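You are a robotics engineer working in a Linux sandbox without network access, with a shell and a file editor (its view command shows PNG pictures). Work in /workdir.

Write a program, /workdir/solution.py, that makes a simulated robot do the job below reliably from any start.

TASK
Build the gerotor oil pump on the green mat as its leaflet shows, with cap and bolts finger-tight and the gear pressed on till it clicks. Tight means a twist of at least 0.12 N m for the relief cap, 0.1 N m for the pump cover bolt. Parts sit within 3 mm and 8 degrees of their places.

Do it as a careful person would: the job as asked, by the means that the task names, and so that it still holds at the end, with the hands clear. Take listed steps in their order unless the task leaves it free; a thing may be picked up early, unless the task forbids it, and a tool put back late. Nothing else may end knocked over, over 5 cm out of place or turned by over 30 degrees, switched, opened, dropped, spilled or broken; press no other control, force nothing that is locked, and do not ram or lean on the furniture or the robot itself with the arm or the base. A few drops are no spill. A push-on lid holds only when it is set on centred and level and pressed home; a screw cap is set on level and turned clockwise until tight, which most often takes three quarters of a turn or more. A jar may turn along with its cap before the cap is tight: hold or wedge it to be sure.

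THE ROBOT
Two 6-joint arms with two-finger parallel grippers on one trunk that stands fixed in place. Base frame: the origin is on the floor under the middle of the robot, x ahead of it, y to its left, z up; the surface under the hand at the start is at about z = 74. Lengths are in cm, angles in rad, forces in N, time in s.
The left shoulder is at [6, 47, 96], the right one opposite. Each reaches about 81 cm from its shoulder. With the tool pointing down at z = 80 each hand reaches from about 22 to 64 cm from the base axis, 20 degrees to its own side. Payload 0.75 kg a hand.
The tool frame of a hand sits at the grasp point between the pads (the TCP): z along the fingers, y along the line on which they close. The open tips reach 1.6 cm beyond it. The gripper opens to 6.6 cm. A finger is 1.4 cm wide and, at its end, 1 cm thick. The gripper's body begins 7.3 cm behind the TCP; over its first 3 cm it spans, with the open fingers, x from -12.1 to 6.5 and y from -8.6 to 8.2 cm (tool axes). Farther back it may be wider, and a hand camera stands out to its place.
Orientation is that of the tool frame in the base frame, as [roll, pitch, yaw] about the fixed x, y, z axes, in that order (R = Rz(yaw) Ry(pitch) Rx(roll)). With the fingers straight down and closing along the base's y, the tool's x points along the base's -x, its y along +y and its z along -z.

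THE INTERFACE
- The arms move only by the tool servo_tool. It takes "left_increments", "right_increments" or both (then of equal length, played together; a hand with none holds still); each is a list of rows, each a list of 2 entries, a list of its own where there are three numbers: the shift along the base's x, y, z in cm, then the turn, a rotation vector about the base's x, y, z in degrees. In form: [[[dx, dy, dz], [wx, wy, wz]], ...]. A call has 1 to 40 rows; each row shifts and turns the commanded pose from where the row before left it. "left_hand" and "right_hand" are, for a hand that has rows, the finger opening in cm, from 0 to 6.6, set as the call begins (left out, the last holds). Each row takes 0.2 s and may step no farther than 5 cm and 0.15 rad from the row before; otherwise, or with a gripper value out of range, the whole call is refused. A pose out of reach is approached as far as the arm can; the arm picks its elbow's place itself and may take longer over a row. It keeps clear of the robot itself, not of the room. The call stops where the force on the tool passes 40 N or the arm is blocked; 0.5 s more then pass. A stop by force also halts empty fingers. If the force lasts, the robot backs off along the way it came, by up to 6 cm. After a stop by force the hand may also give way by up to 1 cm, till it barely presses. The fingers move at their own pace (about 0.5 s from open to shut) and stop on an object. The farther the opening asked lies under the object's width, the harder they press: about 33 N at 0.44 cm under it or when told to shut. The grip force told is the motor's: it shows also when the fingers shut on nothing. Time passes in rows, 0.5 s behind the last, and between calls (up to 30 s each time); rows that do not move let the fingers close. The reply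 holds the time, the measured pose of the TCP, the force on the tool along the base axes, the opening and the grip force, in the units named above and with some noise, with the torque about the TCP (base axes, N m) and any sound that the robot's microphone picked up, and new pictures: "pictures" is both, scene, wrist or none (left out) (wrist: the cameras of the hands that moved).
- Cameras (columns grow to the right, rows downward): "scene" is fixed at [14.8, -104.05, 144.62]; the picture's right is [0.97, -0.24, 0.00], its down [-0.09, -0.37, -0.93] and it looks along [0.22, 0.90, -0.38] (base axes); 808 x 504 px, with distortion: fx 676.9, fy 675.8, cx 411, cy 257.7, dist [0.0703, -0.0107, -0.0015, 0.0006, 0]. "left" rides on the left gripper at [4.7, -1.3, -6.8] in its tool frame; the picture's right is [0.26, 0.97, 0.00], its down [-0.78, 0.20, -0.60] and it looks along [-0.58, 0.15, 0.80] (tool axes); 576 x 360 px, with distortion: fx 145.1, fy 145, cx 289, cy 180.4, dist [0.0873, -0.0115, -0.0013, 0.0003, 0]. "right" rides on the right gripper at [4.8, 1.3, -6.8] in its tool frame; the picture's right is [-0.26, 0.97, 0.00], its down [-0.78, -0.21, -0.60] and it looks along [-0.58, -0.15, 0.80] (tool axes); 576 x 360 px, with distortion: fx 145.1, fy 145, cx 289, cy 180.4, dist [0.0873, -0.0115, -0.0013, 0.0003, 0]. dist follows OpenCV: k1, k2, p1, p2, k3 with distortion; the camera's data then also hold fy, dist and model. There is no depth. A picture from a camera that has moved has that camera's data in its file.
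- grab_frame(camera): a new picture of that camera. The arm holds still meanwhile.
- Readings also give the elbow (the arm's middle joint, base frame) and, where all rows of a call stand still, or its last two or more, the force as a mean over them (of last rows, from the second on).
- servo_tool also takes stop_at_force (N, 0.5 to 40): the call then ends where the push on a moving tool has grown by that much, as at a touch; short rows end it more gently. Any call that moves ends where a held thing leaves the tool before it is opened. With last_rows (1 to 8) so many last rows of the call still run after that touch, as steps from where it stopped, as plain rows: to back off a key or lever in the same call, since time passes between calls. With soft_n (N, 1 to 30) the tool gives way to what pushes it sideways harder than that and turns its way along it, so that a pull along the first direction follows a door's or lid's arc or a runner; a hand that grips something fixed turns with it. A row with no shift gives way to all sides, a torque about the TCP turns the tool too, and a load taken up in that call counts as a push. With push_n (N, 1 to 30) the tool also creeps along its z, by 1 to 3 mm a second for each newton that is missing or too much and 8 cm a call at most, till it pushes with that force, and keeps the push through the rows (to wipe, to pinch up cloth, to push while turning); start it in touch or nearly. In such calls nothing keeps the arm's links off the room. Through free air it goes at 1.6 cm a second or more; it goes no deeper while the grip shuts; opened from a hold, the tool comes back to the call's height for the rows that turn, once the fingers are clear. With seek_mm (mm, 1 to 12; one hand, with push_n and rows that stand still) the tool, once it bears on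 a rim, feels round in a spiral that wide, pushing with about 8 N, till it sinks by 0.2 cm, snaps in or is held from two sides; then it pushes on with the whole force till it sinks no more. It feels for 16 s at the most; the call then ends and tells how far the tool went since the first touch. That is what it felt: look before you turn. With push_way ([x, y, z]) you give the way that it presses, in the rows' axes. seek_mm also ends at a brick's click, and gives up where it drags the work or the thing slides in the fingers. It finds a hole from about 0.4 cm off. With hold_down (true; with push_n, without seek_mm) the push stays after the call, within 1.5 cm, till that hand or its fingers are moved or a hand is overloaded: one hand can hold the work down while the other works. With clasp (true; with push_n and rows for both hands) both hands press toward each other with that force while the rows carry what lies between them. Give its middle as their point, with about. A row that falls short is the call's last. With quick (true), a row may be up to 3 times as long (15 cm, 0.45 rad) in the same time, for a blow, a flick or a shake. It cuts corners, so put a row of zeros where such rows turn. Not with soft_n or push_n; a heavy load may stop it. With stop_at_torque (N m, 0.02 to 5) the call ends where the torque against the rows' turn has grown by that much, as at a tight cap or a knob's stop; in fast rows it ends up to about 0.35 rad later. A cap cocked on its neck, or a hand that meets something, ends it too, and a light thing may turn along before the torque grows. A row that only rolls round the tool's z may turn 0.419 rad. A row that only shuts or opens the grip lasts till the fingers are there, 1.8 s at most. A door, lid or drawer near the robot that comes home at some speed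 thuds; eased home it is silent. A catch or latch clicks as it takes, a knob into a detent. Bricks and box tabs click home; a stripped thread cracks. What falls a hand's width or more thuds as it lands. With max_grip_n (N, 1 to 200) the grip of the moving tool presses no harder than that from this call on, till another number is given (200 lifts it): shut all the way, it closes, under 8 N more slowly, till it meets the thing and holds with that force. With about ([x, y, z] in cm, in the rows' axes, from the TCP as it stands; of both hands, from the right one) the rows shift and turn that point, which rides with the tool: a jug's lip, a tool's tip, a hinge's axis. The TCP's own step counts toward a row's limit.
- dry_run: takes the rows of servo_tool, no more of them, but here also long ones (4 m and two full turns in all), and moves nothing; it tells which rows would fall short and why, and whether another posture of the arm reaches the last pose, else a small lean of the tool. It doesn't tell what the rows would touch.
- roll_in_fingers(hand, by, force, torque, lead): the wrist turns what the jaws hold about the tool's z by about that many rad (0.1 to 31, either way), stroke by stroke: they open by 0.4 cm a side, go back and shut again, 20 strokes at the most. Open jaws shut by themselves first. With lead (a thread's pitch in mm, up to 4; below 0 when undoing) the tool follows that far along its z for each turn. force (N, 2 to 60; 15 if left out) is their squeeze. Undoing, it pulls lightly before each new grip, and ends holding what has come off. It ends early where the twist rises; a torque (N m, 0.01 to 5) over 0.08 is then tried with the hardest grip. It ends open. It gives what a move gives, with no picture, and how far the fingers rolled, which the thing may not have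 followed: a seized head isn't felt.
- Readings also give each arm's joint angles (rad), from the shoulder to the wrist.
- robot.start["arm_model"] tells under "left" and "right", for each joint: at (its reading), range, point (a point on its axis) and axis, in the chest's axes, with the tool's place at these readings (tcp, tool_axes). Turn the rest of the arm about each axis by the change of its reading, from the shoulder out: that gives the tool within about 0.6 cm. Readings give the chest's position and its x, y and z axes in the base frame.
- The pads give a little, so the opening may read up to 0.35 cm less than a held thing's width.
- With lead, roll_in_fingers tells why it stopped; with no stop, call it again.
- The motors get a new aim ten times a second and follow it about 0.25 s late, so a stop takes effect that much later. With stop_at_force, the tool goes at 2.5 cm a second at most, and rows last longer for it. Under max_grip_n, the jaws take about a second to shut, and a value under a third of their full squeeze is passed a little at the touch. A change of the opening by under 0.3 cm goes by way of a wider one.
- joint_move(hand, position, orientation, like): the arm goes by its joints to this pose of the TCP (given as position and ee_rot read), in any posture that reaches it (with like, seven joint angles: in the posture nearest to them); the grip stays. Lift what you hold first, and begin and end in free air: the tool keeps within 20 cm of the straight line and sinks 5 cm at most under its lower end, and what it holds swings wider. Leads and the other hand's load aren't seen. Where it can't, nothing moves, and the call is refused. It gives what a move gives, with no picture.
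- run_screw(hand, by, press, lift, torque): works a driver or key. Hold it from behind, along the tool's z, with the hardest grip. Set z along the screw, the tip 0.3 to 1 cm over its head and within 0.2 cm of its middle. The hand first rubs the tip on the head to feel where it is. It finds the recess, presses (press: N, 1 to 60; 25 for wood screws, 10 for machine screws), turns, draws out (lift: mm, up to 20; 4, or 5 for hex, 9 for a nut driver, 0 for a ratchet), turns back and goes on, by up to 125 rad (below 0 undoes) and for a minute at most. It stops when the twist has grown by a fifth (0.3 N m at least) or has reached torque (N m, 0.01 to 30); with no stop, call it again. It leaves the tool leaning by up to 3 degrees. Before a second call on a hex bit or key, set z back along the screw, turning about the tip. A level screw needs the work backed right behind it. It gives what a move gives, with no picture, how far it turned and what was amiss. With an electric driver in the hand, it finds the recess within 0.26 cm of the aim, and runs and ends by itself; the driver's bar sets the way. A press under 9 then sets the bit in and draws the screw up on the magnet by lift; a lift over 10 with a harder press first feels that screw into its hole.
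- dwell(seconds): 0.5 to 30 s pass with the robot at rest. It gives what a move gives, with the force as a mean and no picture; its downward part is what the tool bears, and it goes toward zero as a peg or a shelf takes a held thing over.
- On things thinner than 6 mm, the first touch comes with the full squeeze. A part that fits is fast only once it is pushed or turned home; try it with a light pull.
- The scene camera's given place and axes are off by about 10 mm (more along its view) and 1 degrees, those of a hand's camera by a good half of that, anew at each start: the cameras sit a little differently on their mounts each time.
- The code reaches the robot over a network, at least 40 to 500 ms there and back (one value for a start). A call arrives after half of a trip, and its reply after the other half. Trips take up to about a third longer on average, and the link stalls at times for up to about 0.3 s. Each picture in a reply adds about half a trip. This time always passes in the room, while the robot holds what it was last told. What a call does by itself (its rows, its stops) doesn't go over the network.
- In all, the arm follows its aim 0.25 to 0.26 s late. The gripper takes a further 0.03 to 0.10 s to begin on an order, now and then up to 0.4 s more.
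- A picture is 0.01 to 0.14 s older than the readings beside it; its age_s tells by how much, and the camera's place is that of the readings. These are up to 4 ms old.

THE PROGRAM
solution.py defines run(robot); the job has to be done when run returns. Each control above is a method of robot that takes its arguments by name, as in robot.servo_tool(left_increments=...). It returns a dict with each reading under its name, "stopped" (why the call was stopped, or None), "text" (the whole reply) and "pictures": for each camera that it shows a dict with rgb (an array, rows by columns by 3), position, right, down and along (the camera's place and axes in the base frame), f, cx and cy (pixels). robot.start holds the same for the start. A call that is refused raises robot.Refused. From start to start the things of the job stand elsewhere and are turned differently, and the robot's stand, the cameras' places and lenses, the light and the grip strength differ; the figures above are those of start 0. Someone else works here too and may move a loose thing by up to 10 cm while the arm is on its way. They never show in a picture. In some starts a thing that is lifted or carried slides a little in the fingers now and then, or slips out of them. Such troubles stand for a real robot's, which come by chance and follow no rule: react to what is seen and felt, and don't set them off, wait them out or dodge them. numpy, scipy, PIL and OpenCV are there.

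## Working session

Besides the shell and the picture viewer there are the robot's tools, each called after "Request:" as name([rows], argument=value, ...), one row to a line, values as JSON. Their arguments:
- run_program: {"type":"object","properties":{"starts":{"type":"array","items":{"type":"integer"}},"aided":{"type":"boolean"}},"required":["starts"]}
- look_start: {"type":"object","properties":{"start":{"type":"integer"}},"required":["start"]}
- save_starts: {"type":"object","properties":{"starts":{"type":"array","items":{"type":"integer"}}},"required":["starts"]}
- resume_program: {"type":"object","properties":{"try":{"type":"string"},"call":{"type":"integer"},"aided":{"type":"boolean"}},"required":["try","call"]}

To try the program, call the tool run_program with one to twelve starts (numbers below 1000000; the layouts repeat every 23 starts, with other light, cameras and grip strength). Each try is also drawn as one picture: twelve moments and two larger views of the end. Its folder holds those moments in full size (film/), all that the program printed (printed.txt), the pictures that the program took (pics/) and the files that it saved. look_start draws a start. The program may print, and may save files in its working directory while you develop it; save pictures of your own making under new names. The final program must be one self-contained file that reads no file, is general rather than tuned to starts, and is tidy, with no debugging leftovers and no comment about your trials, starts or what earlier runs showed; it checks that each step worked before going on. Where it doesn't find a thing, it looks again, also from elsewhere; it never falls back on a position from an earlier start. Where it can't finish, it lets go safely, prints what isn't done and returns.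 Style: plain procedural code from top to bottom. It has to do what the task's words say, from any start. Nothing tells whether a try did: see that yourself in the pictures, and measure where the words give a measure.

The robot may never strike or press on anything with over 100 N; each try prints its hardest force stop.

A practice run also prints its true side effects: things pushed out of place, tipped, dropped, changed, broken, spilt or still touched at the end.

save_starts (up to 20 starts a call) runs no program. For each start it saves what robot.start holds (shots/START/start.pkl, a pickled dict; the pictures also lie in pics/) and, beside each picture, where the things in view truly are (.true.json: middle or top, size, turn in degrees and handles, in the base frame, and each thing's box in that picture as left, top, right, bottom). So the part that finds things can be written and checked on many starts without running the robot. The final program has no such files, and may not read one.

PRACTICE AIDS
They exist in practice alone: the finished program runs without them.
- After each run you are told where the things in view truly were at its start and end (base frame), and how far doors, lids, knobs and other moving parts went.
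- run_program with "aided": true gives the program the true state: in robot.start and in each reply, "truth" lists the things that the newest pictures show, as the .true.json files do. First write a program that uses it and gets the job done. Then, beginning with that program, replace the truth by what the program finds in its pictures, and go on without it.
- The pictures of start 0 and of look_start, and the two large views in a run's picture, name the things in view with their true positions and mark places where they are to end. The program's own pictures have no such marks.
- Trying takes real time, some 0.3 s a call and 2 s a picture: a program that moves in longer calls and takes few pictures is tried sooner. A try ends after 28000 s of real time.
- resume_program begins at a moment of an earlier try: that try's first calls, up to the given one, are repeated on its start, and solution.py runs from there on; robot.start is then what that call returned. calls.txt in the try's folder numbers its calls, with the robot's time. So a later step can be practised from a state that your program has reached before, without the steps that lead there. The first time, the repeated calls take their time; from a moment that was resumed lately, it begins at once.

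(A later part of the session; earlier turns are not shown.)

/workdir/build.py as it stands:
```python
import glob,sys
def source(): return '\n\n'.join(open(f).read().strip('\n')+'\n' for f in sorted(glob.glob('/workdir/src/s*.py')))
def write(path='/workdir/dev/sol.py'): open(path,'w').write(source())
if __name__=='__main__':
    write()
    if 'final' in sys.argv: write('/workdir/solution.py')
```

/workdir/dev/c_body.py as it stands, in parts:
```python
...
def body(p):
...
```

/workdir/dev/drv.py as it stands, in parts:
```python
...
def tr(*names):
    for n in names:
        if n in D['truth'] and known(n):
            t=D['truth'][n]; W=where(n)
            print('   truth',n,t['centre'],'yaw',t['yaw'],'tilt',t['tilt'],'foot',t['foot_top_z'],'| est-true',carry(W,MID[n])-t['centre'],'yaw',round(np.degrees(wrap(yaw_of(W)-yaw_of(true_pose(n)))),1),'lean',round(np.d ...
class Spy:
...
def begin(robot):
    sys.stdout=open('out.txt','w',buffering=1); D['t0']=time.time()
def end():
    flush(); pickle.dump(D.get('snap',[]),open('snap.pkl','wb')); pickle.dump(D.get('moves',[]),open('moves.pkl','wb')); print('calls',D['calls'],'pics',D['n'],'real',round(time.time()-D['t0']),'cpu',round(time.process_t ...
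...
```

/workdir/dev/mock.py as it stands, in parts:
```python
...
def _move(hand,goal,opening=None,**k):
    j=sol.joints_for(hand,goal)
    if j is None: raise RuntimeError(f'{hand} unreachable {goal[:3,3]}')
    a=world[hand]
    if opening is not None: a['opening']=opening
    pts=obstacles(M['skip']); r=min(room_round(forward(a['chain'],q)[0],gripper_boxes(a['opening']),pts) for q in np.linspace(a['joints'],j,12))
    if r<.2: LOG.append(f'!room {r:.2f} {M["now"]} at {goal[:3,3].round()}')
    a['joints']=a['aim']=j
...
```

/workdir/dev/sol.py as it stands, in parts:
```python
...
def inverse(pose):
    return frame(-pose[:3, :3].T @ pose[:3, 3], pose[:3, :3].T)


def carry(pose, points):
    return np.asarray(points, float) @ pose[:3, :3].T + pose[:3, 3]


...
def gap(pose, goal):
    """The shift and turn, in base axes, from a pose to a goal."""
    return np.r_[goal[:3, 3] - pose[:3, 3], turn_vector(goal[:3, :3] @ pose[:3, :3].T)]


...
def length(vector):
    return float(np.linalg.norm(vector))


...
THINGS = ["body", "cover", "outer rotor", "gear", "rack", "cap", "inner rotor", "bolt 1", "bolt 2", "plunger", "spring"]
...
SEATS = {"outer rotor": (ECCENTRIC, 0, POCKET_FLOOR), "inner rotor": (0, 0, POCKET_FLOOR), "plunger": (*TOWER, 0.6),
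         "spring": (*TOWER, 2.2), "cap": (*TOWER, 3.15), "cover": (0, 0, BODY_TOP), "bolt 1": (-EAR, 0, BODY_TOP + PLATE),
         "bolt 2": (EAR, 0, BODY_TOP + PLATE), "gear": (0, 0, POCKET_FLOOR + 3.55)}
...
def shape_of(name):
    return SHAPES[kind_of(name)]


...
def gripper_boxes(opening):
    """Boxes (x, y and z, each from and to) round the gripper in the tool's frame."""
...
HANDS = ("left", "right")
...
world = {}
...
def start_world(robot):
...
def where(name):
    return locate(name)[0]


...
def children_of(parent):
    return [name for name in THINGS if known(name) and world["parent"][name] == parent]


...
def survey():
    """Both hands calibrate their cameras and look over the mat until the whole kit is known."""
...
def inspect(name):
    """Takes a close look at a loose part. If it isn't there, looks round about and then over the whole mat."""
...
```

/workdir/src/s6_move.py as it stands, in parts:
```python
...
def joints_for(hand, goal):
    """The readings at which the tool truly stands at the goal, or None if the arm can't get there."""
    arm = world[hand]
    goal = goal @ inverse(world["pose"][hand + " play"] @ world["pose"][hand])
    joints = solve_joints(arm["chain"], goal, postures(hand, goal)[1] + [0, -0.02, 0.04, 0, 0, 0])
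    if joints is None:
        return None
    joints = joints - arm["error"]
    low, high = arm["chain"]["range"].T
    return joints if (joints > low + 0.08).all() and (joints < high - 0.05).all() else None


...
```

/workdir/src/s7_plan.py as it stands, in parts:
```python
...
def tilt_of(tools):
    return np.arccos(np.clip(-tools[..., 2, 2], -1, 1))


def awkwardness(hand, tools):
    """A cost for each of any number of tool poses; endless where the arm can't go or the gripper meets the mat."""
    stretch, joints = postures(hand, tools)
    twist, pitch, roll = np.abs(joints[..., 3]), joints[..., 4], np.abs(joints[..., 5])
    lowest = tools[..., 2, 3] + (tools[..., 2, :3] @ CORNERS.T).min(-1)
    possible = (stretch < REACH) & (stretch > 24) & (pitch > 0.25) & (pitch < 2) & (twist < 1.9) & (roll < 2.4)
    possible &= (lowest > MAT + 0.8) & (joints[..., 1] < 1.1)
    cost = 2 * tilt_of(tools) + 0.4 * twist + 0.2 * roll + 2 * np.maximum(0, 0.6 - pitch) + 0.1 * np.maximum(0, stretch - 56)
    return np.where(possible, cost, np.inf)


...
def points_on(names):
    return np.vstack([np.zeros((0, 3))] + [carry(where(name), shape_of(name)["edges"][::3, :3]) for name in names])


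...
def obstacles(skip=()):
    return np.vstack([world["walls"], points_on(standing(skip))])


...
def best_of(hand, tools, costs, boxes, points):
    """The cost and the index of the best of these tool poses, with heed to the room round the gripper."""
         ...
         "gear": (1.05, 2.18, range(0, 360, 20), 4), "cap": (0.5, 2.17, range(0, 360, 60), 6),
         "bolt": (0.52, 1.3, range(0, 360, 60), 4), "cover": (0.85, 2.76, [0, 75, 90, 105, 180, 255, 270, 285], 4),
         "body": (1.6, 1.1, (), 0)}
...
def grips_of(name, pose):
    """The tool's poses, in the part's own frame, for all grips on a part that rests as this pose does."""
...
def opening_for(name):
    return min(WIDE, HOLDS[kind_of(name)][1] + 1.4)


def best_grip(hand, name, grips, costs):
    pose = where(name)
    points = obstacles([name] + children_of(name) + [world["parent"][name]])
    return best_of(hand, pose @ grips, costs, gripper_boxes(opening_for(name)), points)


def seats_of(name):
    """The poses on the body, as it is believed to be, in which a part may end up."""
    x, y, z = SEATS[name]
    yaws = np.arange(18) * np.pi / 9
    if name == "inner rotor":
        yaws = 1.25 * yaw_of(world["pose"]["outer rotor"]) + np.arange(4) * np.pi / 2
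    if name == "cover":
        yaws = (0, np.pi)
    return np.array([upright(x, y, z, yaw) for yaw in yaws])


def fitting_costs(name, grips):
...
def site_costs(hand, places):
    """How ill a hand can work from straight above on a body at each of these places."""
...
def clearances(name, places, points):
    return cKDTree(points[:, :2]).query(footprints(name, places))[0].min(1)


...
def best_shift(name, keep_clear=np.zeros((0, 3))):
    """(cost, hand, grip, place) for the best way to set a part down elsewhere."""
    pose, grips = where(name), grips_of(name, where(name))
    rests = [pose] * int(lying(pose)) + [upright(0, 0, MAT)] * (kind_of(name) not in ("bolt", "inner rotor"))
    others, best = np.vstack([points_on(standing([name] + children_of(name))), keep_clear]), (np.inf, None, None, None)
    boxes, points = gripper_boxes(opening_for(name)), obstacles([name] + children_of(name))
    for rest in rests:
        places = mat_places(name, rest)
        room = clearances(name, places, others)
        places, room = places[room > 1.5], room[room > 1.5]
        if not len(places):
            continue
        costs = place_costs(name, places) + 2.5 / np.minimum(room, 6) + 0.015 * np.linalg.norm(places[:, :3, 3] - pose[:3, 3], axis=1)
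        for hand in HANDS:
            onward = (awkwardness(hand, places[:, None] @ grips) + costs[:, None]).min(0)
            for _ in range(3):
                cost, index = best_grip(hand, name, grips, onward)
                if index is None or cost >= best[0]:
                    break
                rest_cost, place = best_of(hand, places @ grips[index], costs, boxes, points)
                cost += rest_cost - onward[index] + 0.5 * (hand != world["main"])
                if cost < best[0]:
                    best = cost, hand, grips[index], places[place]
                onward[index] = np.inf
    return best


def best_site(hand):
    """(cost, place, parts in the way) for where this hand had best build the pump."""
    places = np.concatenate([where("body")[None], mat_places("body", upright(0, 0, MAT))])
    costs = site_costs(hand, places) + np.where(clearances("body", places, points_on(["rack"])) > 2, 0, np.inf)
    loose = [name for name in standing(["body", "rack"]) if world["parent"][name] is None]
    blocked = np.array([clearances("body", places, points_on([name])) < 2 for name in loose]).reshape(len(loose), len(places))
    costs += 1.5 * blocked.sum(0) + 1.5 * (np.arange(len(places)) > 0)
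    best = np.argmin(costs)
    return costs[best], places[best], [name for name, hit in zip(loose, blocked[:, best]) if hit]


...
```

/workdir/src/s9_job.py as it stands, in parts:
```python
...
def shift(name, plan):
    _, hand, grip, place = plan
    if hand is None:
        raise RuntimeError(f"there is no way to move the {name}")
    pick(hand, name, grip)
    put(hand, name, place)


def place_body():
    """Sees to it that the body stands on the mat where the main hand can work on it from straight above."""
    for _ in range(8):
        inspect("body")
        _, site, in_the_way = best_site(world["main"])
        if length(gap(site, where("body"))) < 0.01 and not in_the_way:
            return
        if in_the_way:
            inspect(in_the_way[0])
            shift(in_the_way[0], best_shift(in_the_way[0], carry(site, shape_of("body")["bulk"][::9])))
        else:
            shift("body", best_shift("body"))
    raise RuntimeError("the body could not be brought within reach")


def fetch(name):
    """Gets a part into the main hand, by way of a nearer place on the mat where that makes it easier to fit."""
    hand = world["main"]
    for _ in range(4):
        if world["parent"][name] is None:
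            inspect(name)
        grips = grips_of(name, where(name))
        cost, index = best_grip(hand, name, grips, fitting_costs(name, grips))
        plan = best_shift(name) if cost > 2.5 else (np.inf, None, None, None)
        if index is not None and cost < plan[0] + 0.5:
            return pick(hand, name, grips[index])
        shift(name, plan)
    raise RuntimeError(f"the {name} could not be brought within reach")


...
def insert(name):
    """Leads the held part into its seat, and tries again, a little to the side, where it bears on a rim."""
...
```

```bash
cd /workdir; python3 - <<'E'
p='src/s7_plan.py'; s=open(p).read()
s=s.replace("(joints[..., 1] < 1.1)","(joints[..., 1] < 1.18)")
s=s.replace("cost = 2 * tilt_of(tools) + 0.4 * twist + 0.2 * roll + 2 * np.maximum(0, 0.6 - pitch) + 0.1 * np.maximum(0, stretch - 56)\n",
"cost = 2 * tilt_of(tools) + 0.4 * twist + 0.2 * roll + 2 * np.maximum(0, 0.6 - pitch) + 0.1 * np.maximum(0, stretch - 56)\n    cost += 10 * np.maximum(0, joints[..., 1] - 1.1)\n")
s=s.replace("[0, 75, 90, 105, 180, 255, 270, 285]","range(0, 360, 15)")
s=s.replace("places, room = places[room > 1.5], room[room > 1.5]","places, room = places[room > 2.6], room[room > 2.6]")
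s=s.replace('''def best_site(hand):
    """(cost, place, parts in the way) for where this hand had best build the pump."""''','''def best_site(hand, bother=1.5):
    """(cost, place, parts in the way) for where this hand had best build the pump, if it is such a bother to move the body."""''')
s=s.replace('''    costs = site_costs(hand, places) + np.where(clearances("body", places, points_on(["rack"])) > 2, 0, np.inf)
''','''    elsewhere = np.arange(len(places)) > 0
    needed = np.where(elsewhere, 2.7, 2.0)
    costs = site_costs(hand, places) + np.where(clearances("body", places, points_on(["rack"])) > needed, 0, np.inf)
''')
s=s.replace('points_on([name])) < 2 for name','points_on([name])) < needed for name')
s=s.replace("costs += 1.5 * blocked.sum(0) + 1.5 * (np.arange(len(places)) > 0)","costs += 1.5 * blocked.sum(0) + bother * elsewhere")
open(p,'w').write(s)
p='src/s9_job.py'; s=open(p).read()
s=s.replace('''    for _ in range(8):
        inspect("body")
        _, site, in_the_way = best_site(world["main"])''','''    bother = 1.5
    for _ in range(8):
        inspect("body")
        _, site, in_the_way = best_site(world["main"], bother)''')
s=s.replace('''            shift("body", best_shift("body"))
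''','''            shift("body", best_shift("body"))
            bother += 1
''')
open(p,'w').write(s)
p='src/s6_move.py'; s=open(p).read()
s=s.replace("(joints < high - 0.05).all()","(joints < high - 0.01).all()")
open(p,'w').write(s)
E
sed -i 's/if r<.2:/if r<.05:/; s#v/a.png#v/m%d.png#; s#.png.,np.vstack#.png'"'"'%ks[0],np.vstack#' dev/mock.py
python3 build.py; cd dev; cat > mock.sh <<'E'
#!/bin/bash
cd /workdir/dev; export OMP_NUM_THREADS=1 OPENBLAS_NUM_THREADS=1
(python3 mock.py 0 1 2 3 4 5 6 7 8 9 10 11 > /tmp/m1.txt 2>&1 &  python3 mock.py 12 13 14 15 16 17 18 19 20 21 22 > /tmp/m2.txt 2>&1; wait); cat /tmp/m1.txt /tmp/m2.txt | sed 's#/-\?0\.[01]##g'
python3 -c "
import cv2,numpy as np
cv2.imwrite('../v/a.png',np.vstack([cv2.imread('../v/m0.png'),cv2.imread('../v/m12.png')]))"
E
chmod +x mock.sh; ./mock.sh
```

```text
0 left gea:l7> bod:l33> out:r46> out:l14 inn:l0 plu:r27> plu:l0 spr:l7 cap:r0> cap:l14 cov:l21 bol1:l0 bol2:l0 gea:l7 19s
1 right bod:r0> out:r21> out:r0 inn:r7 plu:r0 spr:r0 cap:r0 cov:l46> cov:r0 bol1:r0 bol2:r0 gea:r0 15s
2 left bod:l0> out:l0 inn:l0 plu:l21> plu:l0 spr:l0 cap:l7 cov:l21/-0.4 bol1:l0 bol2:l0 gea:r7> gea:l0 15s
3 right bod:r0> out:l7> out:r0 inn:r14 plu:l14> plu:r0 spr:r0 cap:r0 cov:l21> cov:r0 bol1:r0 bol2:r0 gea:r0 15s
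4 right bod:r0> out:r14> out:r0 inn:r7 plu:r0 spr:r0 cap:r21> cap:r0 cov:l27> cov:r0 bol1:r0 bol2:r0 gea:r0 14s
5 left out:l14> bod:r0> bod:l27> out:l14 inn:l0 plu:r21> plu:l0 spr:l7 cap:l14 cov:l33/-0.4 bol1:l0 bol2:l0 gea:l0 17s
6 left bod:l0> out:l0 inn:l0 plu:l0 spr:l0 cap:l27> cap:l0 cov:l0 bol1:l0 bol2:l0 gea:r0> gea:l0 12s
7 left out:l0> bod:l14> out:l0 inn:l0 plu:l0 spr:l0 cap:l21> cap:l0 cov:l0 bol1:l0 bol2:l0 gea:l14 12s
8 left cap:l0> bod:l27> out:l0 inn:l0 plu:r0> plu:l0 spr:l0 cap:l0 cov:l7 bol1:l0 bol2:l0 gea:l0 12s
9 right bod:r0> out:r46> out:r0 inn:r0 plu:r0 spr:r0 cap:r27> cap:r0 cov:r0 bol1:r0 bol2:r0 gea:r0 11s
10 right out:r7> gea:r0> cap:r14> bod:r27> out:r7 inn:r27/0.5 plu:r0 spr:r0 cap:r14 cov:l27> cov:r14/-0.3 bol1:r7/-0.2 bol2:r0 gea:r0 21s
11 right gea:r0> bod:r21> out:r7 inn:r7 plu:r0 spr:r0 cap:r0 cov:l33> cov:r0 bol1:r0 bol2:r0 gea:r0 12s
12 right out:r0 inn:r0 plu:r27> plu:r0 spr:r0 cap:r0 cov:r27> cov:r0 bol1:r0 bol2:r0 gea:r14 13s
13 right bod:r0> out:r14> out:r0 inn:r0 plu:r0 spr:r0 cap:r0 cov:r21> cov:r0 bol1:r0 bol2:r0 gea:r0 11s
14 left bod:l0> out:l0 inn:l0 plu:l14 spr:r14> spr:l0 cap:r27> cap:l0 cov:l0 bol1:l0 bol2:l0 gea:l21> gea:l0 19s
15 left bod:l33> out:l0 inn:l0 plu:r27> plu:l0 spr:l21> spr:l0 !! there is no way to move the cap 13s
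16 right bod:r0> out:l7> out:r0 inn:r27/0.6 plu:r0 spr:r0 cap:r0 cov:l40> cov:r7 bol1:r7 bol2:r0 gea:r0 13s
17 right bod:r27> out:r27> out:r0 inn:r7 plu:r7 spr:r0 cap:r0 cov:r33/0.8 bol1:r0 bol2:r0 gea:r7 11s
18 left bod:l0> out:l0 inn:l0 plu:l27> plu:l0 spr:l0 cap:r0> cap:l0 cov:l27/0.5 bol1:l0 bol2:l0 gea:l0 15s
19 left out:l14> bod:l33> out:l14> out:l0 inn:l0 plu:r0> plu:l0 spr:l0 cap:l0 cov:l27/0.6 bol1:l0 bol2:l0 gea:r33> gea:l0 18s
20 left out:l0> bod:r27> out:l0 inn:l0 plu:l14> plu:l0 spr:l0 cap:l0 cov:l27> cov:l0 bol1:l0 bol2:l0 gea:l0 15s
21 left out:l21> plu:l0> bod:l27> out:l21 inn:l0 plu:l0 spr:l7 cap:r14> cap:l0 cov:l21/0.4 bol1:l0 bol2:l0 gea:r21> gea:l7 19s
22 right gea:r7> bod:l7> bod:r7> out:l14> out:r7 inn:r33/-0.7 plu:r0 spr:r0 cap:r0 cov:l40> cov:r7 bol1:r14/0.2 bol2:r0 gea:r7 19s
```

View /workdir/v/a.png

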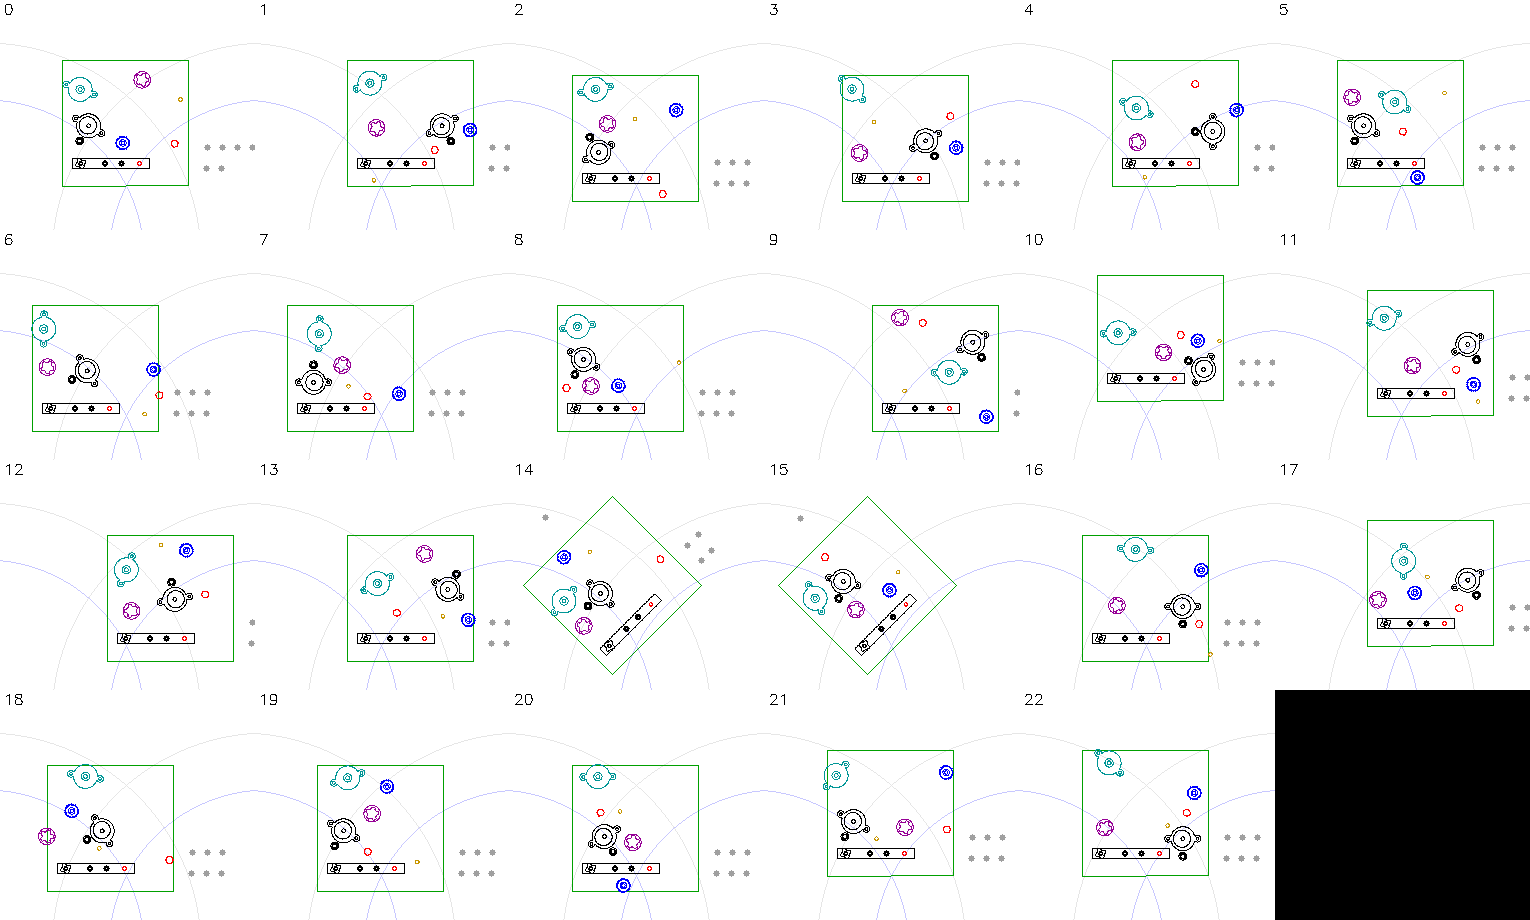

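```bash
cd /workdir; python3 - <<'E'
p='src/s7_plan.py'; s=open(p).read()
s=s.replace('''def best_grip(hand, name, grips, costs):
    pose = where(name)
    points = obstacles([name] + children_of(name) + [world["parent"][name]])
    return best_of(hand, pose @ grips, costs, gripper_boxes(opening_for(name)), points)
''','''def best_grip(hand, name, grips, costs):
    points = obstacles([name] + children_of(name) + [world["parent"][name]])
    return best_of(hand, where(name) @ grips, costs, gripper_boxes(opening_for(name)), points)


def pump_at(site):
    """Points on the finished pump."""
    return carry(site, np.vstack([shape_of(name)["edges"][::5, :3] + seat for name, seat in {"body": 0, **SEATS}.items()]))


def hemmed_in(site):
    """The loose parts that neither hand would get at with the finished pump at this site."""
    def free(hand, name):
        tools, points = where(name) @ grips_of(name, where(name)), np.vstack([obstacles([name, "body"]), pump_at(site)])
        return best_of(hand, tools, 0, gripper_boxes(opening_for(name)) + (-0.3, 0.3), points)[1] is not None
    return [name for name in children_of(None) if name in SEATS and not any(free(hand, name) for hand in HANDS)]
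''')
open(p,'w').write(s)
p='src/s9_job.py'; s=open(p).read()
old=s[s.index('def place_body'):s.index('def fetch')]
new='''def place_body():
    """Sees to it that the body stands on the mat where the main hand can work on it from straight above."""
    bother = 1.5
    for _ in range(9):
        inspect("body")
        _, site, in_the_way = best_site(world["main"], bother)
        plan = None if in_the_way or length(gap(site, where("body"))) < 0.01 else best_shift("body")
        if plan and plan[1]:
            site = plan[3]
        in_the_way = in_the_way or hemmed_in(site)
        if in_the_way:
            inspect(in_the_way[0])
            shift(in_the_way[0], best_shift(in_the_way[0], pump_at(site)))
        elif plan:
            shift("body", plan)
            bother += 1
        else:
            return
    raise RuntimeError("the body could not be brought within reach")


'''
s=s.replace(old,new)
open(p,'w').write(s)
E
python3 build.py; cd dev; python3 mock.py 15 14 8 1
cat > ../solution.py <<'E'
import sys; sys.path.insert(0,'/workdir/dev')
from drv import *
def run(robot):
    begin(robot)
    try:
        start_world(Spy(robot)); survey()
        for n in THINGS[:4]+THINGS[5:]: tr(n)
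        print('mat',inverse(where('rack'))@world['mat'][0][:,3],world['mat'][1])
    except Exception: traceback.print_exc(file=sys.stdout)
    finally: end()
E
```

```text
15 left cap:l21> cap:l21> cap:l21> cap:l21> cap:l21> cap:l21> cap:l21> cap:l21> cap:l21> !! the body could not be brought within reach 26s
14 left bod:l0> out:l0/-0.0 inn:l0/0.0 plu:l14/-0.0 spr:r14> spr:l0/0.0 cap:r27> cap:l0/-0.0 cov:l0/0.0 bol1:l0/0.0 bol2:l0/-0.0 gea:l21> gea:l0/-0.0 18s
8 left cap:l0> bod:l27> out:l0/0.0 inn:l0/0.0 plu:r0> plu:l0/0.0 spr:l0/0.0 cap:l0/0.0 cov:l7/0.1 bol1:l0/0.0 bol2:l0/-0.0 gea:l0/0.0 7s
1 right bod:r0> out:r21> out:r0/-0.0 inn:r7/0.0 plu:r0/-0.0 spr:r0/-0.0 cap:r0/0.0 cov:l46> cov:r0/-0.0 bol1:r0/0.0 bol2:r0/-0.0 gea:r0/-0.0 7s
```

Request:
run_program(starts=[0,3,5,9,10,14,15,16,17,18], aided=true)

```text
start 0: the program ran to its end; ended at 69 s after 27 calls; force stops 0; side effects: none; picture: runs/018_start0/film.png
truly, at the start (base frame, cm): pump body middle [50.9, -5.9, 76.0], turned 86.0 degrees; outer rotor middle [65.4, -5.4, 74.7], turned 160.0 degrees; inner rotor with shaft middle [37.5, 15.1, 78.2], turned -65.0 degrees; pump cover middle [62.2, 15.3, 75.0], turned -110.0 degrees; brass relief plunger middle [58.8, -18.2, 74.8], turned 1.0 degrees; red relief spring middle [37.5, -4.5, 76.1], turned -90.0 degrees; pump cover bolt middle [37.5, 7.0, 75.8], turned -90.0 degrees; pump cover bolt middle [37.5, 1.5, 75.8], turned -90.0 degrees; relief cap middle [44.1, -16.2, 74.9], turned 18.0 degrees; drive gear middle [46.5, 9.9, 74.9], turned -49.0 degrees; fuel injector middle [42.8, -27.2, 78.3], turned -90.0 degrees; fuel injector middle [42.8, -32.2, 78.3], turned -90.0 degrees; fuel injector middle [42.8, -37.2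, 78.3], turned -90.0 degrees; injector grommet middle [36.0, -26.8, 74.7], turned -90.0 degrees; fuel injector middle [42.8, -42.2, 78.3], turned -90.0 degrees; injector grommet middle [36.0, -31.8, 74.7], turned -90.0 degrees
truly, at the end (base frame, cm): pump body middle [50.9, -5.9, 76.0], turned 86.0 degrees; outer rotor middle [65.4, -5.4, 74.7], turned 160.0 degrees; inner rotor with shaft middle [37.5, 15.1, 78.2], turned -65.0 degrees; pump cover middle [62.2, 15.3, 75.0], turned -110.0 degrees; brass relief plunger middle [58.8, -18.2, 74.8], turned 1.0 degrees; red relief spring middle [37.5, -4.5, 76.1], turned -90.0 degrees; pump cover bolt middle [37.5, 7.0, 75.8], turned -90.0 degrees; pump cover bolt middle [37.5, 1.5, 75.8], turned -90.0 degrees; relief cap middle [44.1, -16.2, 74.9], turned 18.0 degrees; drive gear middle [46.5, 9.9, 74.9], turned -49.0 degrees; oil pump leaflet middle [82.7, 0.6, 95.3], turned -90.0 degrees; injector grommet middle [36.0, -36.8, 74.7], turned -90.0 degrees; injector grommet middle [36.0, -31.8, 74.7], turned -90.0 degrees; fuel injector middle [42.8, -32.2, 78.3], turned -90.0 degrees; fuel injector middle [42.8, -37.2, 78.3], turned -90.0 degrees; injector grommet middle [36.0, -41.8, 74.7], turned -90.0 degrees

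start 3: the program ran to its end; ended at 117 s after 56 calls; force stops 0; side effects: none; picture: runs/018_start3/film.png
truly, at the start (base frame, cm): pump body middle [53.2, -5.3, 76.0], turned -47.0 degrees; outer rotor middle [41.0, 10.5, 74.7], turned -121.0 degrees; inner rotor with shaft middle [32.5, 10.1, 78.2], turned -65.0 degrees; pump cover middle [62.3, 13.0, 75.0], turned 45.0 degrees; brass relief plunger middle [51.4, 5.7, 74.8], turned 84.0 degrees; red relief spring middle [32.5, -9.5, 76.1], turned -90.0 degrees; pump cover bolt middle [32.5, 2.0, 75.8], turned -90.0 degrees; pump cover bolt middle [32.5, -3.5, 75.8], turned -90.0 degrees; relief cap middle [53.3, -19.8, 74.9], turned 21.0 degrees; drive gear middle [42.7, -21.7, 74.9], turned 121.0 degrees; fuel injector middle [37.8, -32.2, 78.3], turned -90.0 degrees; injector grommet middle [31.0, -31.8, 74.7], turned -90.0 degrees; fuel injector middle [37.8, -37.2, 78.3], turned -90.0 degrees; injector grommet middle [31.0, -36.8, 74.7], turned -90.0 degrees; fuel injector middle [37.8, -42.2, 78.3], turned -90.0 degrees; injector grommet middle [31.0, -41.8, 74.7], turned -90.0 degrees
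truly, at the end (base frame, cm): pump body middle [53.2, -5.3, 76.0], turned -47.0 degrees; outer rotor middle [41.0, 10.5, 74.7], turned -121.0 degrees; inner rotor with shaft middle [32.5, 10.1, 78.2], turned -65.0 degrees; pump cover middle [62.3, 13.0, 75.0], turned 45.0 degrees; brass relief plunger middle [51.4, 5.7, 74.8], turned 84.0 degrees; red relief spring middle [32.5, -9.5, 76.1], turned -90.0 degrees; pump cover bolt middle [32.5, 2.0, 75.8], turned -90.0 degrees; pump cover bolt middle [32.5, -3.5, 75.8], turned -90.0 degrees; relief cap middle [53.3, -19.8, 74.9], turned 21.0 degrees; drive gear middle [42.7, -21.7, 74.9], turned 121.0 degrees; fuel injector middle [37.8, -32.2, 78.3], turned -90.0 degrees; fuel injector middle [37.8, -37.2, 78.3], turned -90.0 degrees; fuel injector middle [37.8, -42.2, 78.3], turned -90.0 degrees; injector grommet middle [31.0, -31.8, 74.7], turned -90.0 degrees; injector grommet middle [31.0, -36.8, 74.7], turned -90.0 degrees; oil pump leaflet middle [78.7, -3.1, 95.3], turned -91.0 degrees

start 5: the program ran to its end; ended at 64 s after 28 calls; force stops 0; side effects: none; picture: runs/018_start5/film.png
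truly, at the start (base frame, cm): pump body middle [46.7, -17.3, 76.0], turned 105.0 degrees; outer rotor middle [46.1, 12.1, 74.7], turned -124.0 degrees; inner rotor with shaft middle [37.5, 15.1, 78.2], turned -65.0 degrees; pump cover middle [58.0, 2.1, 75.0], turned -119.0 degrees; brass relief plunger middle [61.0, -14.5, 74.8], turned -8.0 degrees; red relief spring middle [37.5, -4.5, 76.1], turned -90.0 degrees; pump cover bolt middle [37.5, 7.0, 75.8], turned -90.0 degrees; pump cover bolt middle [37.5, 1.5, 75.8], turned -90.0 degrees; relief cap middle [48.1, -0.6, 74.9], turned 57.0 degrees; drive gear middle [32.8, -5.5, 74.9], turned -177.0 degrees; fuel injector middle [42.8, -27.2, 78.3], turned -90.0 degrees; injector grommet middle [36.0, -26.8, 74.7], turned -90.0 degrees; fuel injector middle [42.8, -32.2, 78.3], turned -90.0 degrees; injector grommet middle [36.0, -31.8, 74.7], turned -90.0 degrees; fuel injector middle [42.8, -37.2, 78.3], turned -90.0 degrees; injector grommet middle [36.0, -36.8, 74.7], turned -90.0 degrees
truly, at the end (base frame, cm): pump body middle [46.7, -17.3, 76.0], turned 105.0 degrees; outer rotor middle [46.1, 12.1, 74.7], turned -124.0 degrees; inner rotor with shaft middle [37.5, 15.1, 78.2], turned -65.0 degrees; pump cover middle [58.0, 2.1, 75.0], turned -119.0 degrees; brass relief plunger middle [61.0, -14.5, 74.8], turned -8.0 degrees; red relief spring middle [37.5, -4.5, 76.1], turned -90.0 degrees; pump cover bolt middle [37.5, 7.0, 75.8], turned -90.0 degrees; pump cover bolt middle [37.5, 1.5, 75.8], turned -90.0 degrees; relief cap middle [48.1, -0.6, 74.9], turned 57.0 degrees; drive gear middle [32.8, -5.5, 74.9], turned -177.0 degrees; injector grommet middle [36.0, -31.8, 74.7], turned -90.0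 degrees; fuel injector middle [42.8, -32.2, 78.3], turned -90.0 degrees; injector grommet middle [36.0, -36.8, 74.7], turned -90.0 degrees; fuel injector middle [42.8, -37.2, 78.3], turned -90.0 degrees; oil pump leaflet middle [82.7, 0.6, 95.3], turned -90.0 degrees; fuel injector middle [42.8, -27.2, 78.3], turned -90.0 degrees

start 9: the program ran to its end; ended at 122 s after 56 calls; force stops 0; side effects: none; picture: runs/018_start9/film.png
truly, at the start (base frame, cm): pump body middle [60.2, -24.0, 76.0], turned -155.0 degrees; outer rotor middle [62.8, -3.0, 74.7], turned -127.0 degrees; inner rotor with shaft middle [32.5, 0.1, 78.2], turned -65.0 degrees; pump cover middle [44.6, -19.4, 75.0], turned -88.0 degrees; brass relief plunger middle [38.4, -4.5, 74.8], turned -84.0 degrees; red relief spring middle [32.5, -19.5, 76.1], turned -90.0 degrees; pump cover bolt middle [32.5, -8.0, 75.8], turned -90.0 degrees; pump cover bolt middle [32.5, -13.5, 75.8], turned -90.0 degrees; relief cap middle [61.0, -10.6, 74.9], turned 24.0 degrees; drive gear middle [29.7, -31.8, 74.9], turned -16.0 degrees; fuel injector middle [37.8, -42.2, 78.3], turned -90.0 degrees; fuel injector middle [37.8, -47.2, 78.3], turned -90.0 degrees; injector grommet middle [31.0, -41.8, 74.7], turned -90.0 degrees; injector grommet middle [31.0, -46.8, 74.7], turned -90.0 degrees; fuel injector middle [37.8, -52.2, 78.3], turned -90.0 degrees; injector grommet middle [31.0, -51.8, 74.7], turned -90.0 degrees
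truly, at the end (base frame, cm): pump body middle [60.2, -24.0, 76.0], turned -155.0 degrees; outer rotor middle [62.8, -3.0, 74.7], turned -127.0 degrees; inner rotor with shaft middle [32.5, 0.1, 78.2], turned -65.0 degrees; pump cover middle [44.6, -19.4, 75.0], turned -88.0 degrees; brass relief plunger middle [38.4, -4.5, 74.8], turned -84.0 degrees; red relief spring middle [32.5, -19.5, 76.1], turned -90.0 degrees; pump cover bolt middle [32.5, -8.0, 75.8], turned -90.0 degrees; pump cover bolt middle [32.5, -13.5, 75.8], turned -90.0 degrees; relief cap middle [61.0, -10.6, 74.9], turned 24.0 degrees; drive gear middle [29.7, -31.8, 74.9], turned -16.0 degrees; fuel injector middle [37.8, -42.2, 78.3], turned -90.0 degrees; injector grommet middle [31.0, -41.8, 74.7], turned -90.0 degrees; fuel injector middle [37.8, -47.2, 78.3], turned -90.0 degrees; injector grommet middle [31.0, -46.8, 74.7], turned -90.0 degrees; fuel injector middle [37.8, -52.2, 78.3], turned -90.0 degrees; injector grommet middle [31.0, -51.8, 74.7], turned -90.0 degrees

start 10: the program ran to its end; ended at 60 s after 27 calls; force stops 0; side effects: none; picture: runs/018_start10/film.png
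truly, at the start (base frame, cm): pump body middle [66.4, -17.4, 76.0], turned -35.0 degrees; outer rotor middle [51.4, -9.4, 74.7], turned 3.0 degrees; inner rotor with shaft middle [42.5, 10.1, 78.2], turned -65.0 degrees; pump cover middle [57.7, 9.3, 75.0], turned 93.0 degrees; brass relief plunger middle [55.0, -24.5, 74.8], turned 108.0 degrees; red relief spring middle [42.5, -9.4, 76.1], turned -90.0 degrees; pump cover bolt middle [42.5, 2.1, 75.8], turned -90.0 degrees; pump cover bolt middle [42.5, -3.4, 75.8], turned -90.0 degrees; relief cap middle [47.1, -15.6, 74.9], turned -75.0 degrees; drive gear middle [46.4, -22.5, 74.9], turned 108.0 degrees; fuel injector middle [47.8, -32.2, 78.3], turned -90.0 degrees; injector grommet middle [41.0, -31.7, 74.7], turned -90.0 degrees; fuel injector middle [47.8, -37.2, 78.3], turned -90.0 degrees; injector grommet middle [41.0, -36.7, 74.7], turned -90.0 degrees; fuel injector middle [47.8, -42.2, 78.3], turned -90.0 degrees; injector grommet middle [41.0, -41.7, 74.7], turned -90.0 degrees
truly, at the end (base frame, cm): pump body middle [66.4, -17.4, 76.0], turned -35.0 degrees; outer rotor middle [51.4, -9.4, 74.7], turned 3.0 degrees; inner rotor with shaft middle [42.5, 10.1, 78.2], turned -65.0 degrees; pump cover middle [57.7, 9.3, 75.0], turned 93.0 degrees; brass relief plunger middle [55.0, -24.5, 74.8], turned 108.0 degrees; red relief spring middle [42.5, -9.4, 76.1], turned -90.0 degrees; pump cover bolt middle [42.5, 2.1, 75.8], turned -90.0 degrees; pump cover bolt middle [42.5, -3.4, 75.8], turned -90.0 degrees; relief cap middle [47.1, -15.6, 74.9], turned -75.0 degrees; drive gear middle [46.4, -22.5, 74.9], turned 108.0 degrees; injector grommet middle [41.0, -36.7, 74.7], turned -90.0 degrees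; injector grommet middle [41.0, -31.7, 74.7], turned -90.0 degrees; injector grommet middle [41.0, -41.7, 74.7], turned -90.0 degrees; fuel injector middle [47.8, -32.2, 78.3], turned -90.0 degrees; fuel injector middle [47.8, -37.2, 78.3], turned -90.0 degrees; fuel injector middle [47.8, -42.2, 78.3], turned -90.0 degrees

start 14: the program ran to its end; ended at 59 s after 28 calls; force stops 0; side effects: none; picture: runs/018_start14/film.png
truly, at the start (base frame, cm): pump body middle [51.2, 8.3, 76.0], turned -63.0 degrees; outer rotor middle [36.7, 17.4, 74.7], turned 114.0 degrees; inner rotor with shaft middle [30.0, 8.9, 78.2], turned -20.0 degrees; pump cover middle [45.0, 24.0, 75.0], turned -40.0 degrees; brass relief plunger middle [61.4, 15.4, 74.8], turned 137.0 degrees; red relief spring middle [43.8, -4.9, 76.1], turned -45.0 degrees; pump cover bolt middle [35.7, 3.2, 75.8], turned -45.0 degrees; pump cover bolt middle [39.6, -0.7, 75.8], turned -45.0 degrees; relief cap middle [58.9, -8.1, 74.9], turned 150.0 degrees; drive gear middle [59.6, 24.0, 74.9], turned 178.0 degrees; oil pump leaflet middle [73.0, 30.2, 95.3], turned -44.0 degrees; injector grommet middle [58.5, -21.7, 74.7], turned -45.0 degrees; fuel injector middle [63.6, -17.3, 78.3], turned -45.0 degrees; injector grommet middle [62.0, -25.3, 74.7], turned -45.0 degrees; fuel injector middle [67.2, -20.9, 78.3], turned -45.0 degrees
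truly, at the end (base frame, cm): pump body middle [51.2, 8.3, 76.0], turned -63.0 degrees; outer rotor middle [36.7, 17.4, 74.7], turned 114.0 degrees; inner rotor with shaft middle [30.0, 8.9, 78.2], turned -20.0 degrees; pump cover middle [45.0, 24.0, 75.0], turned -40.0 degrees; brass relief plunger middle [61.4, 15.4, 74.8], turned 137.0 degrees; red relief spring middle [43.8, -4.9, 76.1], turned -45.0 degrees; pump cover bolt middle [35.7, 3.2, 75.8], turned -45.0 degrees; pump cover bolt middle [39.6, -0.7, 75.8], turned -45.0 degrees; relief cap middle [58.9, -8.1, 74.9], turned 150.0 degrees; drive gear middle [59.6, 24.0, 74.9], turned 178.0 degrees; oil pump leaflet middle [73.0, 30.2, 95.3], turned -44.0 degrees; fuel injector middle [63.6, -17.3, 78.3], turned -45.0 degrees

start 15: the program ran to its end; ended at 60 s after 28 calls; force stops 0; side effects: none; picture: runs/018_start15/film.png
truly, at the start (base frame, cm): pump body middle [57.2, 7.9, 76.0], turned -38.0 degrees; outer rotor middle [42.1, 11.7, 74.7], turned 27.0 degrees; inner rotor with shaft middle [30.0, 8.9, 78.2], turned -20.0 degrees; pump cover middle [45.9, 25.3, 75.0], turned -154.0 degrees; brass relief plunger middle [54.6, -2.4, 74.8], turned 103.0 degrees; red relief spring middle [43.8, -4.9, 76.1], turned -45.0 degrees; pump cover bolt middle [35.7, 3.2, 75.8], turned -45.0 degrees; pump cover bolt middle [39.6, -0.7, 75.8], turned -45.0 degrees; relief cap middle [59.6, 22.0, 74.9], turned 2.0 degrees; drive gear middle [48.6, 0.5, 74.9], turned -53.0 degrees; oil pump leaflet middle [72.4, 30.2, 95.3], turned -46.0 degrees
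truly, at the end (base frame, cm): pump body middle [57.2, 7.9, 76.0], turned -38.0 degrees; outer rotor middle [42.1, 11.7, 74.7], turned 27.0 degrees; inner rotor with shaft middle [30.0, 8.9, 78.2], turned -20.0 degrees; pump cover middle [45.9, 25.3, 75.0], turned -154.0 degrees; brass relief plunger middle [54.6, -2.4, 74.8], turned 103.0 degrees; red relief spring middle [43.8, -4.9, 76.1], turned -45.0 degrees; pump cover bolt middle [35.7, 3.2, 75.8], turned -45.0 degrees; pump cover bolt middle [39.6, -0.7, 75.8], turned -45.0 degrees; relief cap middle [59.6, 22.0, 74.9], turned 2.0 degrees; drive gear middle [48.6, 0.5, 74.9], turned -53.0 degrees; oil pump leaflet middle [72.4, 30.2, 95.3], turned -46.0 degrees; fuel injector middle [63.6, -17.3, 78.3], turned -45.0 degrees

start 16: the program ran to its end; ended at 62 s after 28 calls; force stops 0; side effects: none; picture: runs/018_start16/film.png
truly, at the start (base frame, cm): pump body middle [46.2, -5.4, 76.0], turned -174.0 degrees; outer rotor middle [43.5, 9.7, 74.7], turned -19.0 degrees; inner rotor with shaft middle [32.5, 15.1, 78.2], turned -65.0 degrees; pump cover middle [62.2, 3.5, 75.0], turned -94.0 degrees; brass relief plunger middle [27.2, -21.5, 74.8], turned 50.0 degrees; red relief spring middle [32.5, -4.5, 76.1], turned -90.0 degrees; pump cover bolt middle [32.5, 7.0, 75.8], turned -90.0 degrees; pump cover bolt middle [32.5, 1.5, 75.8], turned -90.0 degrees; relief cap middle [37.3, -17.7, 74.9], turned 59.0 degrees; drive gear middle [55.3, -18.4, 74.9], turned -149.0 degrees; fuel injector middle [37.8, -27.2, 78.3], turned -90.0 degrees; fuel injector middle [37.8, -32.2, 78.3], turned -90.0 degrees; injector grommet middle [31.0, -26.8, 74.7], turned -90.0 degrees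; fuel injector middle [37.8, -37.2, 78.3], turned -90.0 degrees; injector grommet middle [31.0, -31.8, 74.7], turned -90.0 degrees; injector grommet middle [31.0, -36.8, 74.7], turned -90.0 degrees
truly, at the end (base frame, cm): pump body middle [46.2, -5.4, 76.0], turned -174.0 degrees; outer rotor middle [43.5, 9.7, 74.7], turned -19.0 degrees; inner rotor with shaft middle [32.5, 15.1, 78.2], turned -65.0 degrees; pump cover middle [62.2, 3.5, 75.0], turned -94.0 degrees; brass relief plunger middle [27.2, -21.5, 74.8], turned 50.0 degrees; red relief spring middle [32.5, -4.5, 76.1], turned -90.0 degrees; pump cover bolt middle [32.5, 7.0, 75.8], turned -90.0 degrees; pump cover bolt middle [32.5, 1.5, 75.8], turned -90.0 degrees; relief cap middle [37.3, -17.7, 74.9], turned 59.0 degrees; drive gear middle [55.3, -18.4, 74.9], turned -149.0 degrees; oil pump leaflet middle [78.2, -0.5, 95.3], turned -92.0 degrees; fuel injector middle [37.8, -32.2, 78.3], turned -90.0 degrees; fuel injector middle [37.8, -37.2, 78.3], turned -90.0 degrees; fuel injector middle [37.8, -27.2, 78.3], turned -90.0 degrees; fuel injector middle [37.8, -42.2, 78.3], turned -90.0 degrees; injector grommet middle [31.0, -31.8, 74.7], turned -90.0 degrees

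start 17: the program ran to its end; ended at 134 s after 56 calls; force stops 0; side effects: none; picture: runs/018_start17/film.png
truly, at the start (base frame, cm): pump body middle [65.6, -15.5, 76.0], turned 127.0 degrees; outer rotor middle [45.4, 7.7, 74.7], turned -49.0 degrees; inner rotor with shaft middle [37.5, 5.1, 78.2], turned -65.0 degrees; pump cover middle [58.3, -0.9, 75.0], turned -1.0 degrees; brass relief plunger middle [53.0, -8.8, 74.8], turned 136.0 degrees; red relief spring middle [37.5, -14.4, 76.1], turned -90.0 degrees; pump cover bolt middle [37.5, -2.9, 75.8], turned -90.0 degrees; pump cover bolt middle [37.5, -8.4, 75.8], turned -90.0 degrees; relief cap middle [42.6, -19.4, 74.9], turned -27.0 degrees; drive gear middle [47.7, -4.6, 74.9], turned -8.0 degrees; fuel injector middle [42.8, -37.2, 78.3], turned -90.0 degrees; injector grommet middle [36.0, -36.7, 74.7], turned -90.0 degrees; fuel injector middle [42.8, -42.2, 78.3], turned -90.0 degrees; injector grommet middle [36.0, -41.7, 74.7], turned -90.0 degrees; fuel injector middle [42.8, -47.2, 78.3], turned -90.0 degrees; injector grommet middle [36.0, -46.7, 74.7], turned -90.0 degrees
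truly, at the end (base frame, cm): pump body middle [65.6, -15.5, 76.0], turned 127.0 degrees; outer rotor middle [45.4, 7.7, 74.7], turned -49.0 degrees; inner rotor with shaft middle [37.5, 5.1, 78.2], turned -65.0 degrees; pump cover middle [58.3, -0.9, 75.0], turned -1.0 degrees; brass relief plunger middle [53.0, -8.8, 74.8], turned 136.0 degrees; red relief spring middle [37.5, -14.4, 76.1], turned -90.0 degrees; pump cover bolt middle [37.5, -2.9, 75.8], turned -90.0 degrees; pump cover bolt middle [37.5, -8.4, 75.8], turned -90.0 degrees; relief cap middle [42.6, -19.4, 74.9], turned -27.0 degrees; drive gear middle [47.7, -4.6, 74.9], turned -8.0 degrees; fuel injector middle [42.8, -37.2, 78.3], turned -90.0 degrees; injector grommet middle [36.0, -36.7, 74.7], turned -90.0 degrees; fuel injector middle [42.8, -42.2, 78.3], turned -90.0 degrees; injector grommet middle [36.0, -41.7, 74.7], turned -90.0 degrees; fuel injector middle [42.8, -47.2, 78.3], turned -90.0 degrees; injector grommet middle [36.0, -46.7, 74.7], turned -90.0 degrees

start 18: the program ran to its end; ended at 116 s after 56 calls; force stops 0; side effects: none; picture: runs/018_start18/film.png
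truly, at the start (base frame, cm): pump body middle [43.8, -1.2, 76.0], turned 174.0 degrees; outer rotor middle [43.2, 26.4, 74.7], turned -128.0 degrees; inner rotor with shaft middle [32.5, 20.1, 78.2], turned -65.0 degrees; pump cover middle [63.2, 13.5, 75.0], turned -100.0 degrees; brass relief plunger middle [39.2, 8.9, 74.8], turned 71.0 degrees; red relief spring middle [32.5, 0.5, 76.1], turned -90.0 degrees; pump cover bolt middle [32.5, 12.0, 75.8], turned -90.0 degrees; pump cover bolt middle [32.5, 6.5, 75.8], turned -90.0 degrees; relief cap middle [35.3, -14.5, 74.9], turned -122.0 degrees; drive gear middle [51.7, 18.1, 74.9], turned -92.0 degrees; fuel injector middle [37.8, -22.2, 78.3], turned -90.0 degrees; injector grommet middle [31.0, -21.8, 74.7], turned -90.0 degrees; fuel injector middle [37.8, -27.2, 78.3], turned -90.0 degrees; injector grommet middle [31.0, -26.8, 74.7], turned -90.0 degrees; fuel injector middle [37.8, -32.2, 78.3], turned -90.0 degrees; injector grommet middle [31.0, -31.8, 74.7], turned -90.0 degrees
truly, at the end (base frame, cm): pump body middle [43.8, -1.2, 76.0], turned 174.0 degrees; outer rotor middle [43.2, 26.4, 74.7], turned -128.0 degrees; inner rotor with shaft middle [32.5, 20.1, 78.2], turned -65.0 degrees; pump cover middle [63.2, 13.5, 75.0], turned -100.0 degrees; brass relief plunger middle [39.2, 8.9, 74.8], turned 71.0 degrees; red relief spring middle [32.5, 0.5, 76.1], turned -90.0 degrees; pump cover bolt middle [32.5, 12.0, 75.8], turned -90.0 degrees; pump cover bolt middle [32.5, 6.5, 75.8], turned -90.0 degrees; relief cap middle [35.3, -14.5, 74.9], turned -122.0 degrees; drive gear middle [51.7, 18.1, 74.9], turned -92.0 degrees; oil pump leaflet middle [77.7, 5.4, 95.3], turned -89.0 degrees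; fuel injector middle [37.8, -32.2, 78.3], turned -90.0 degrees; fuel injector middle [37.8, -37.2, 78.3], turned -90.0 degrees; fuel injector middle [37.8, -27.2, 78.3], turned -90.0 degrees; rail spacer middle [31.0, -42.3, 76.0], turned -90.0 degrees; injector grommet middle [31.0, -31.8, 74.7], turned -90.0 degrees
```

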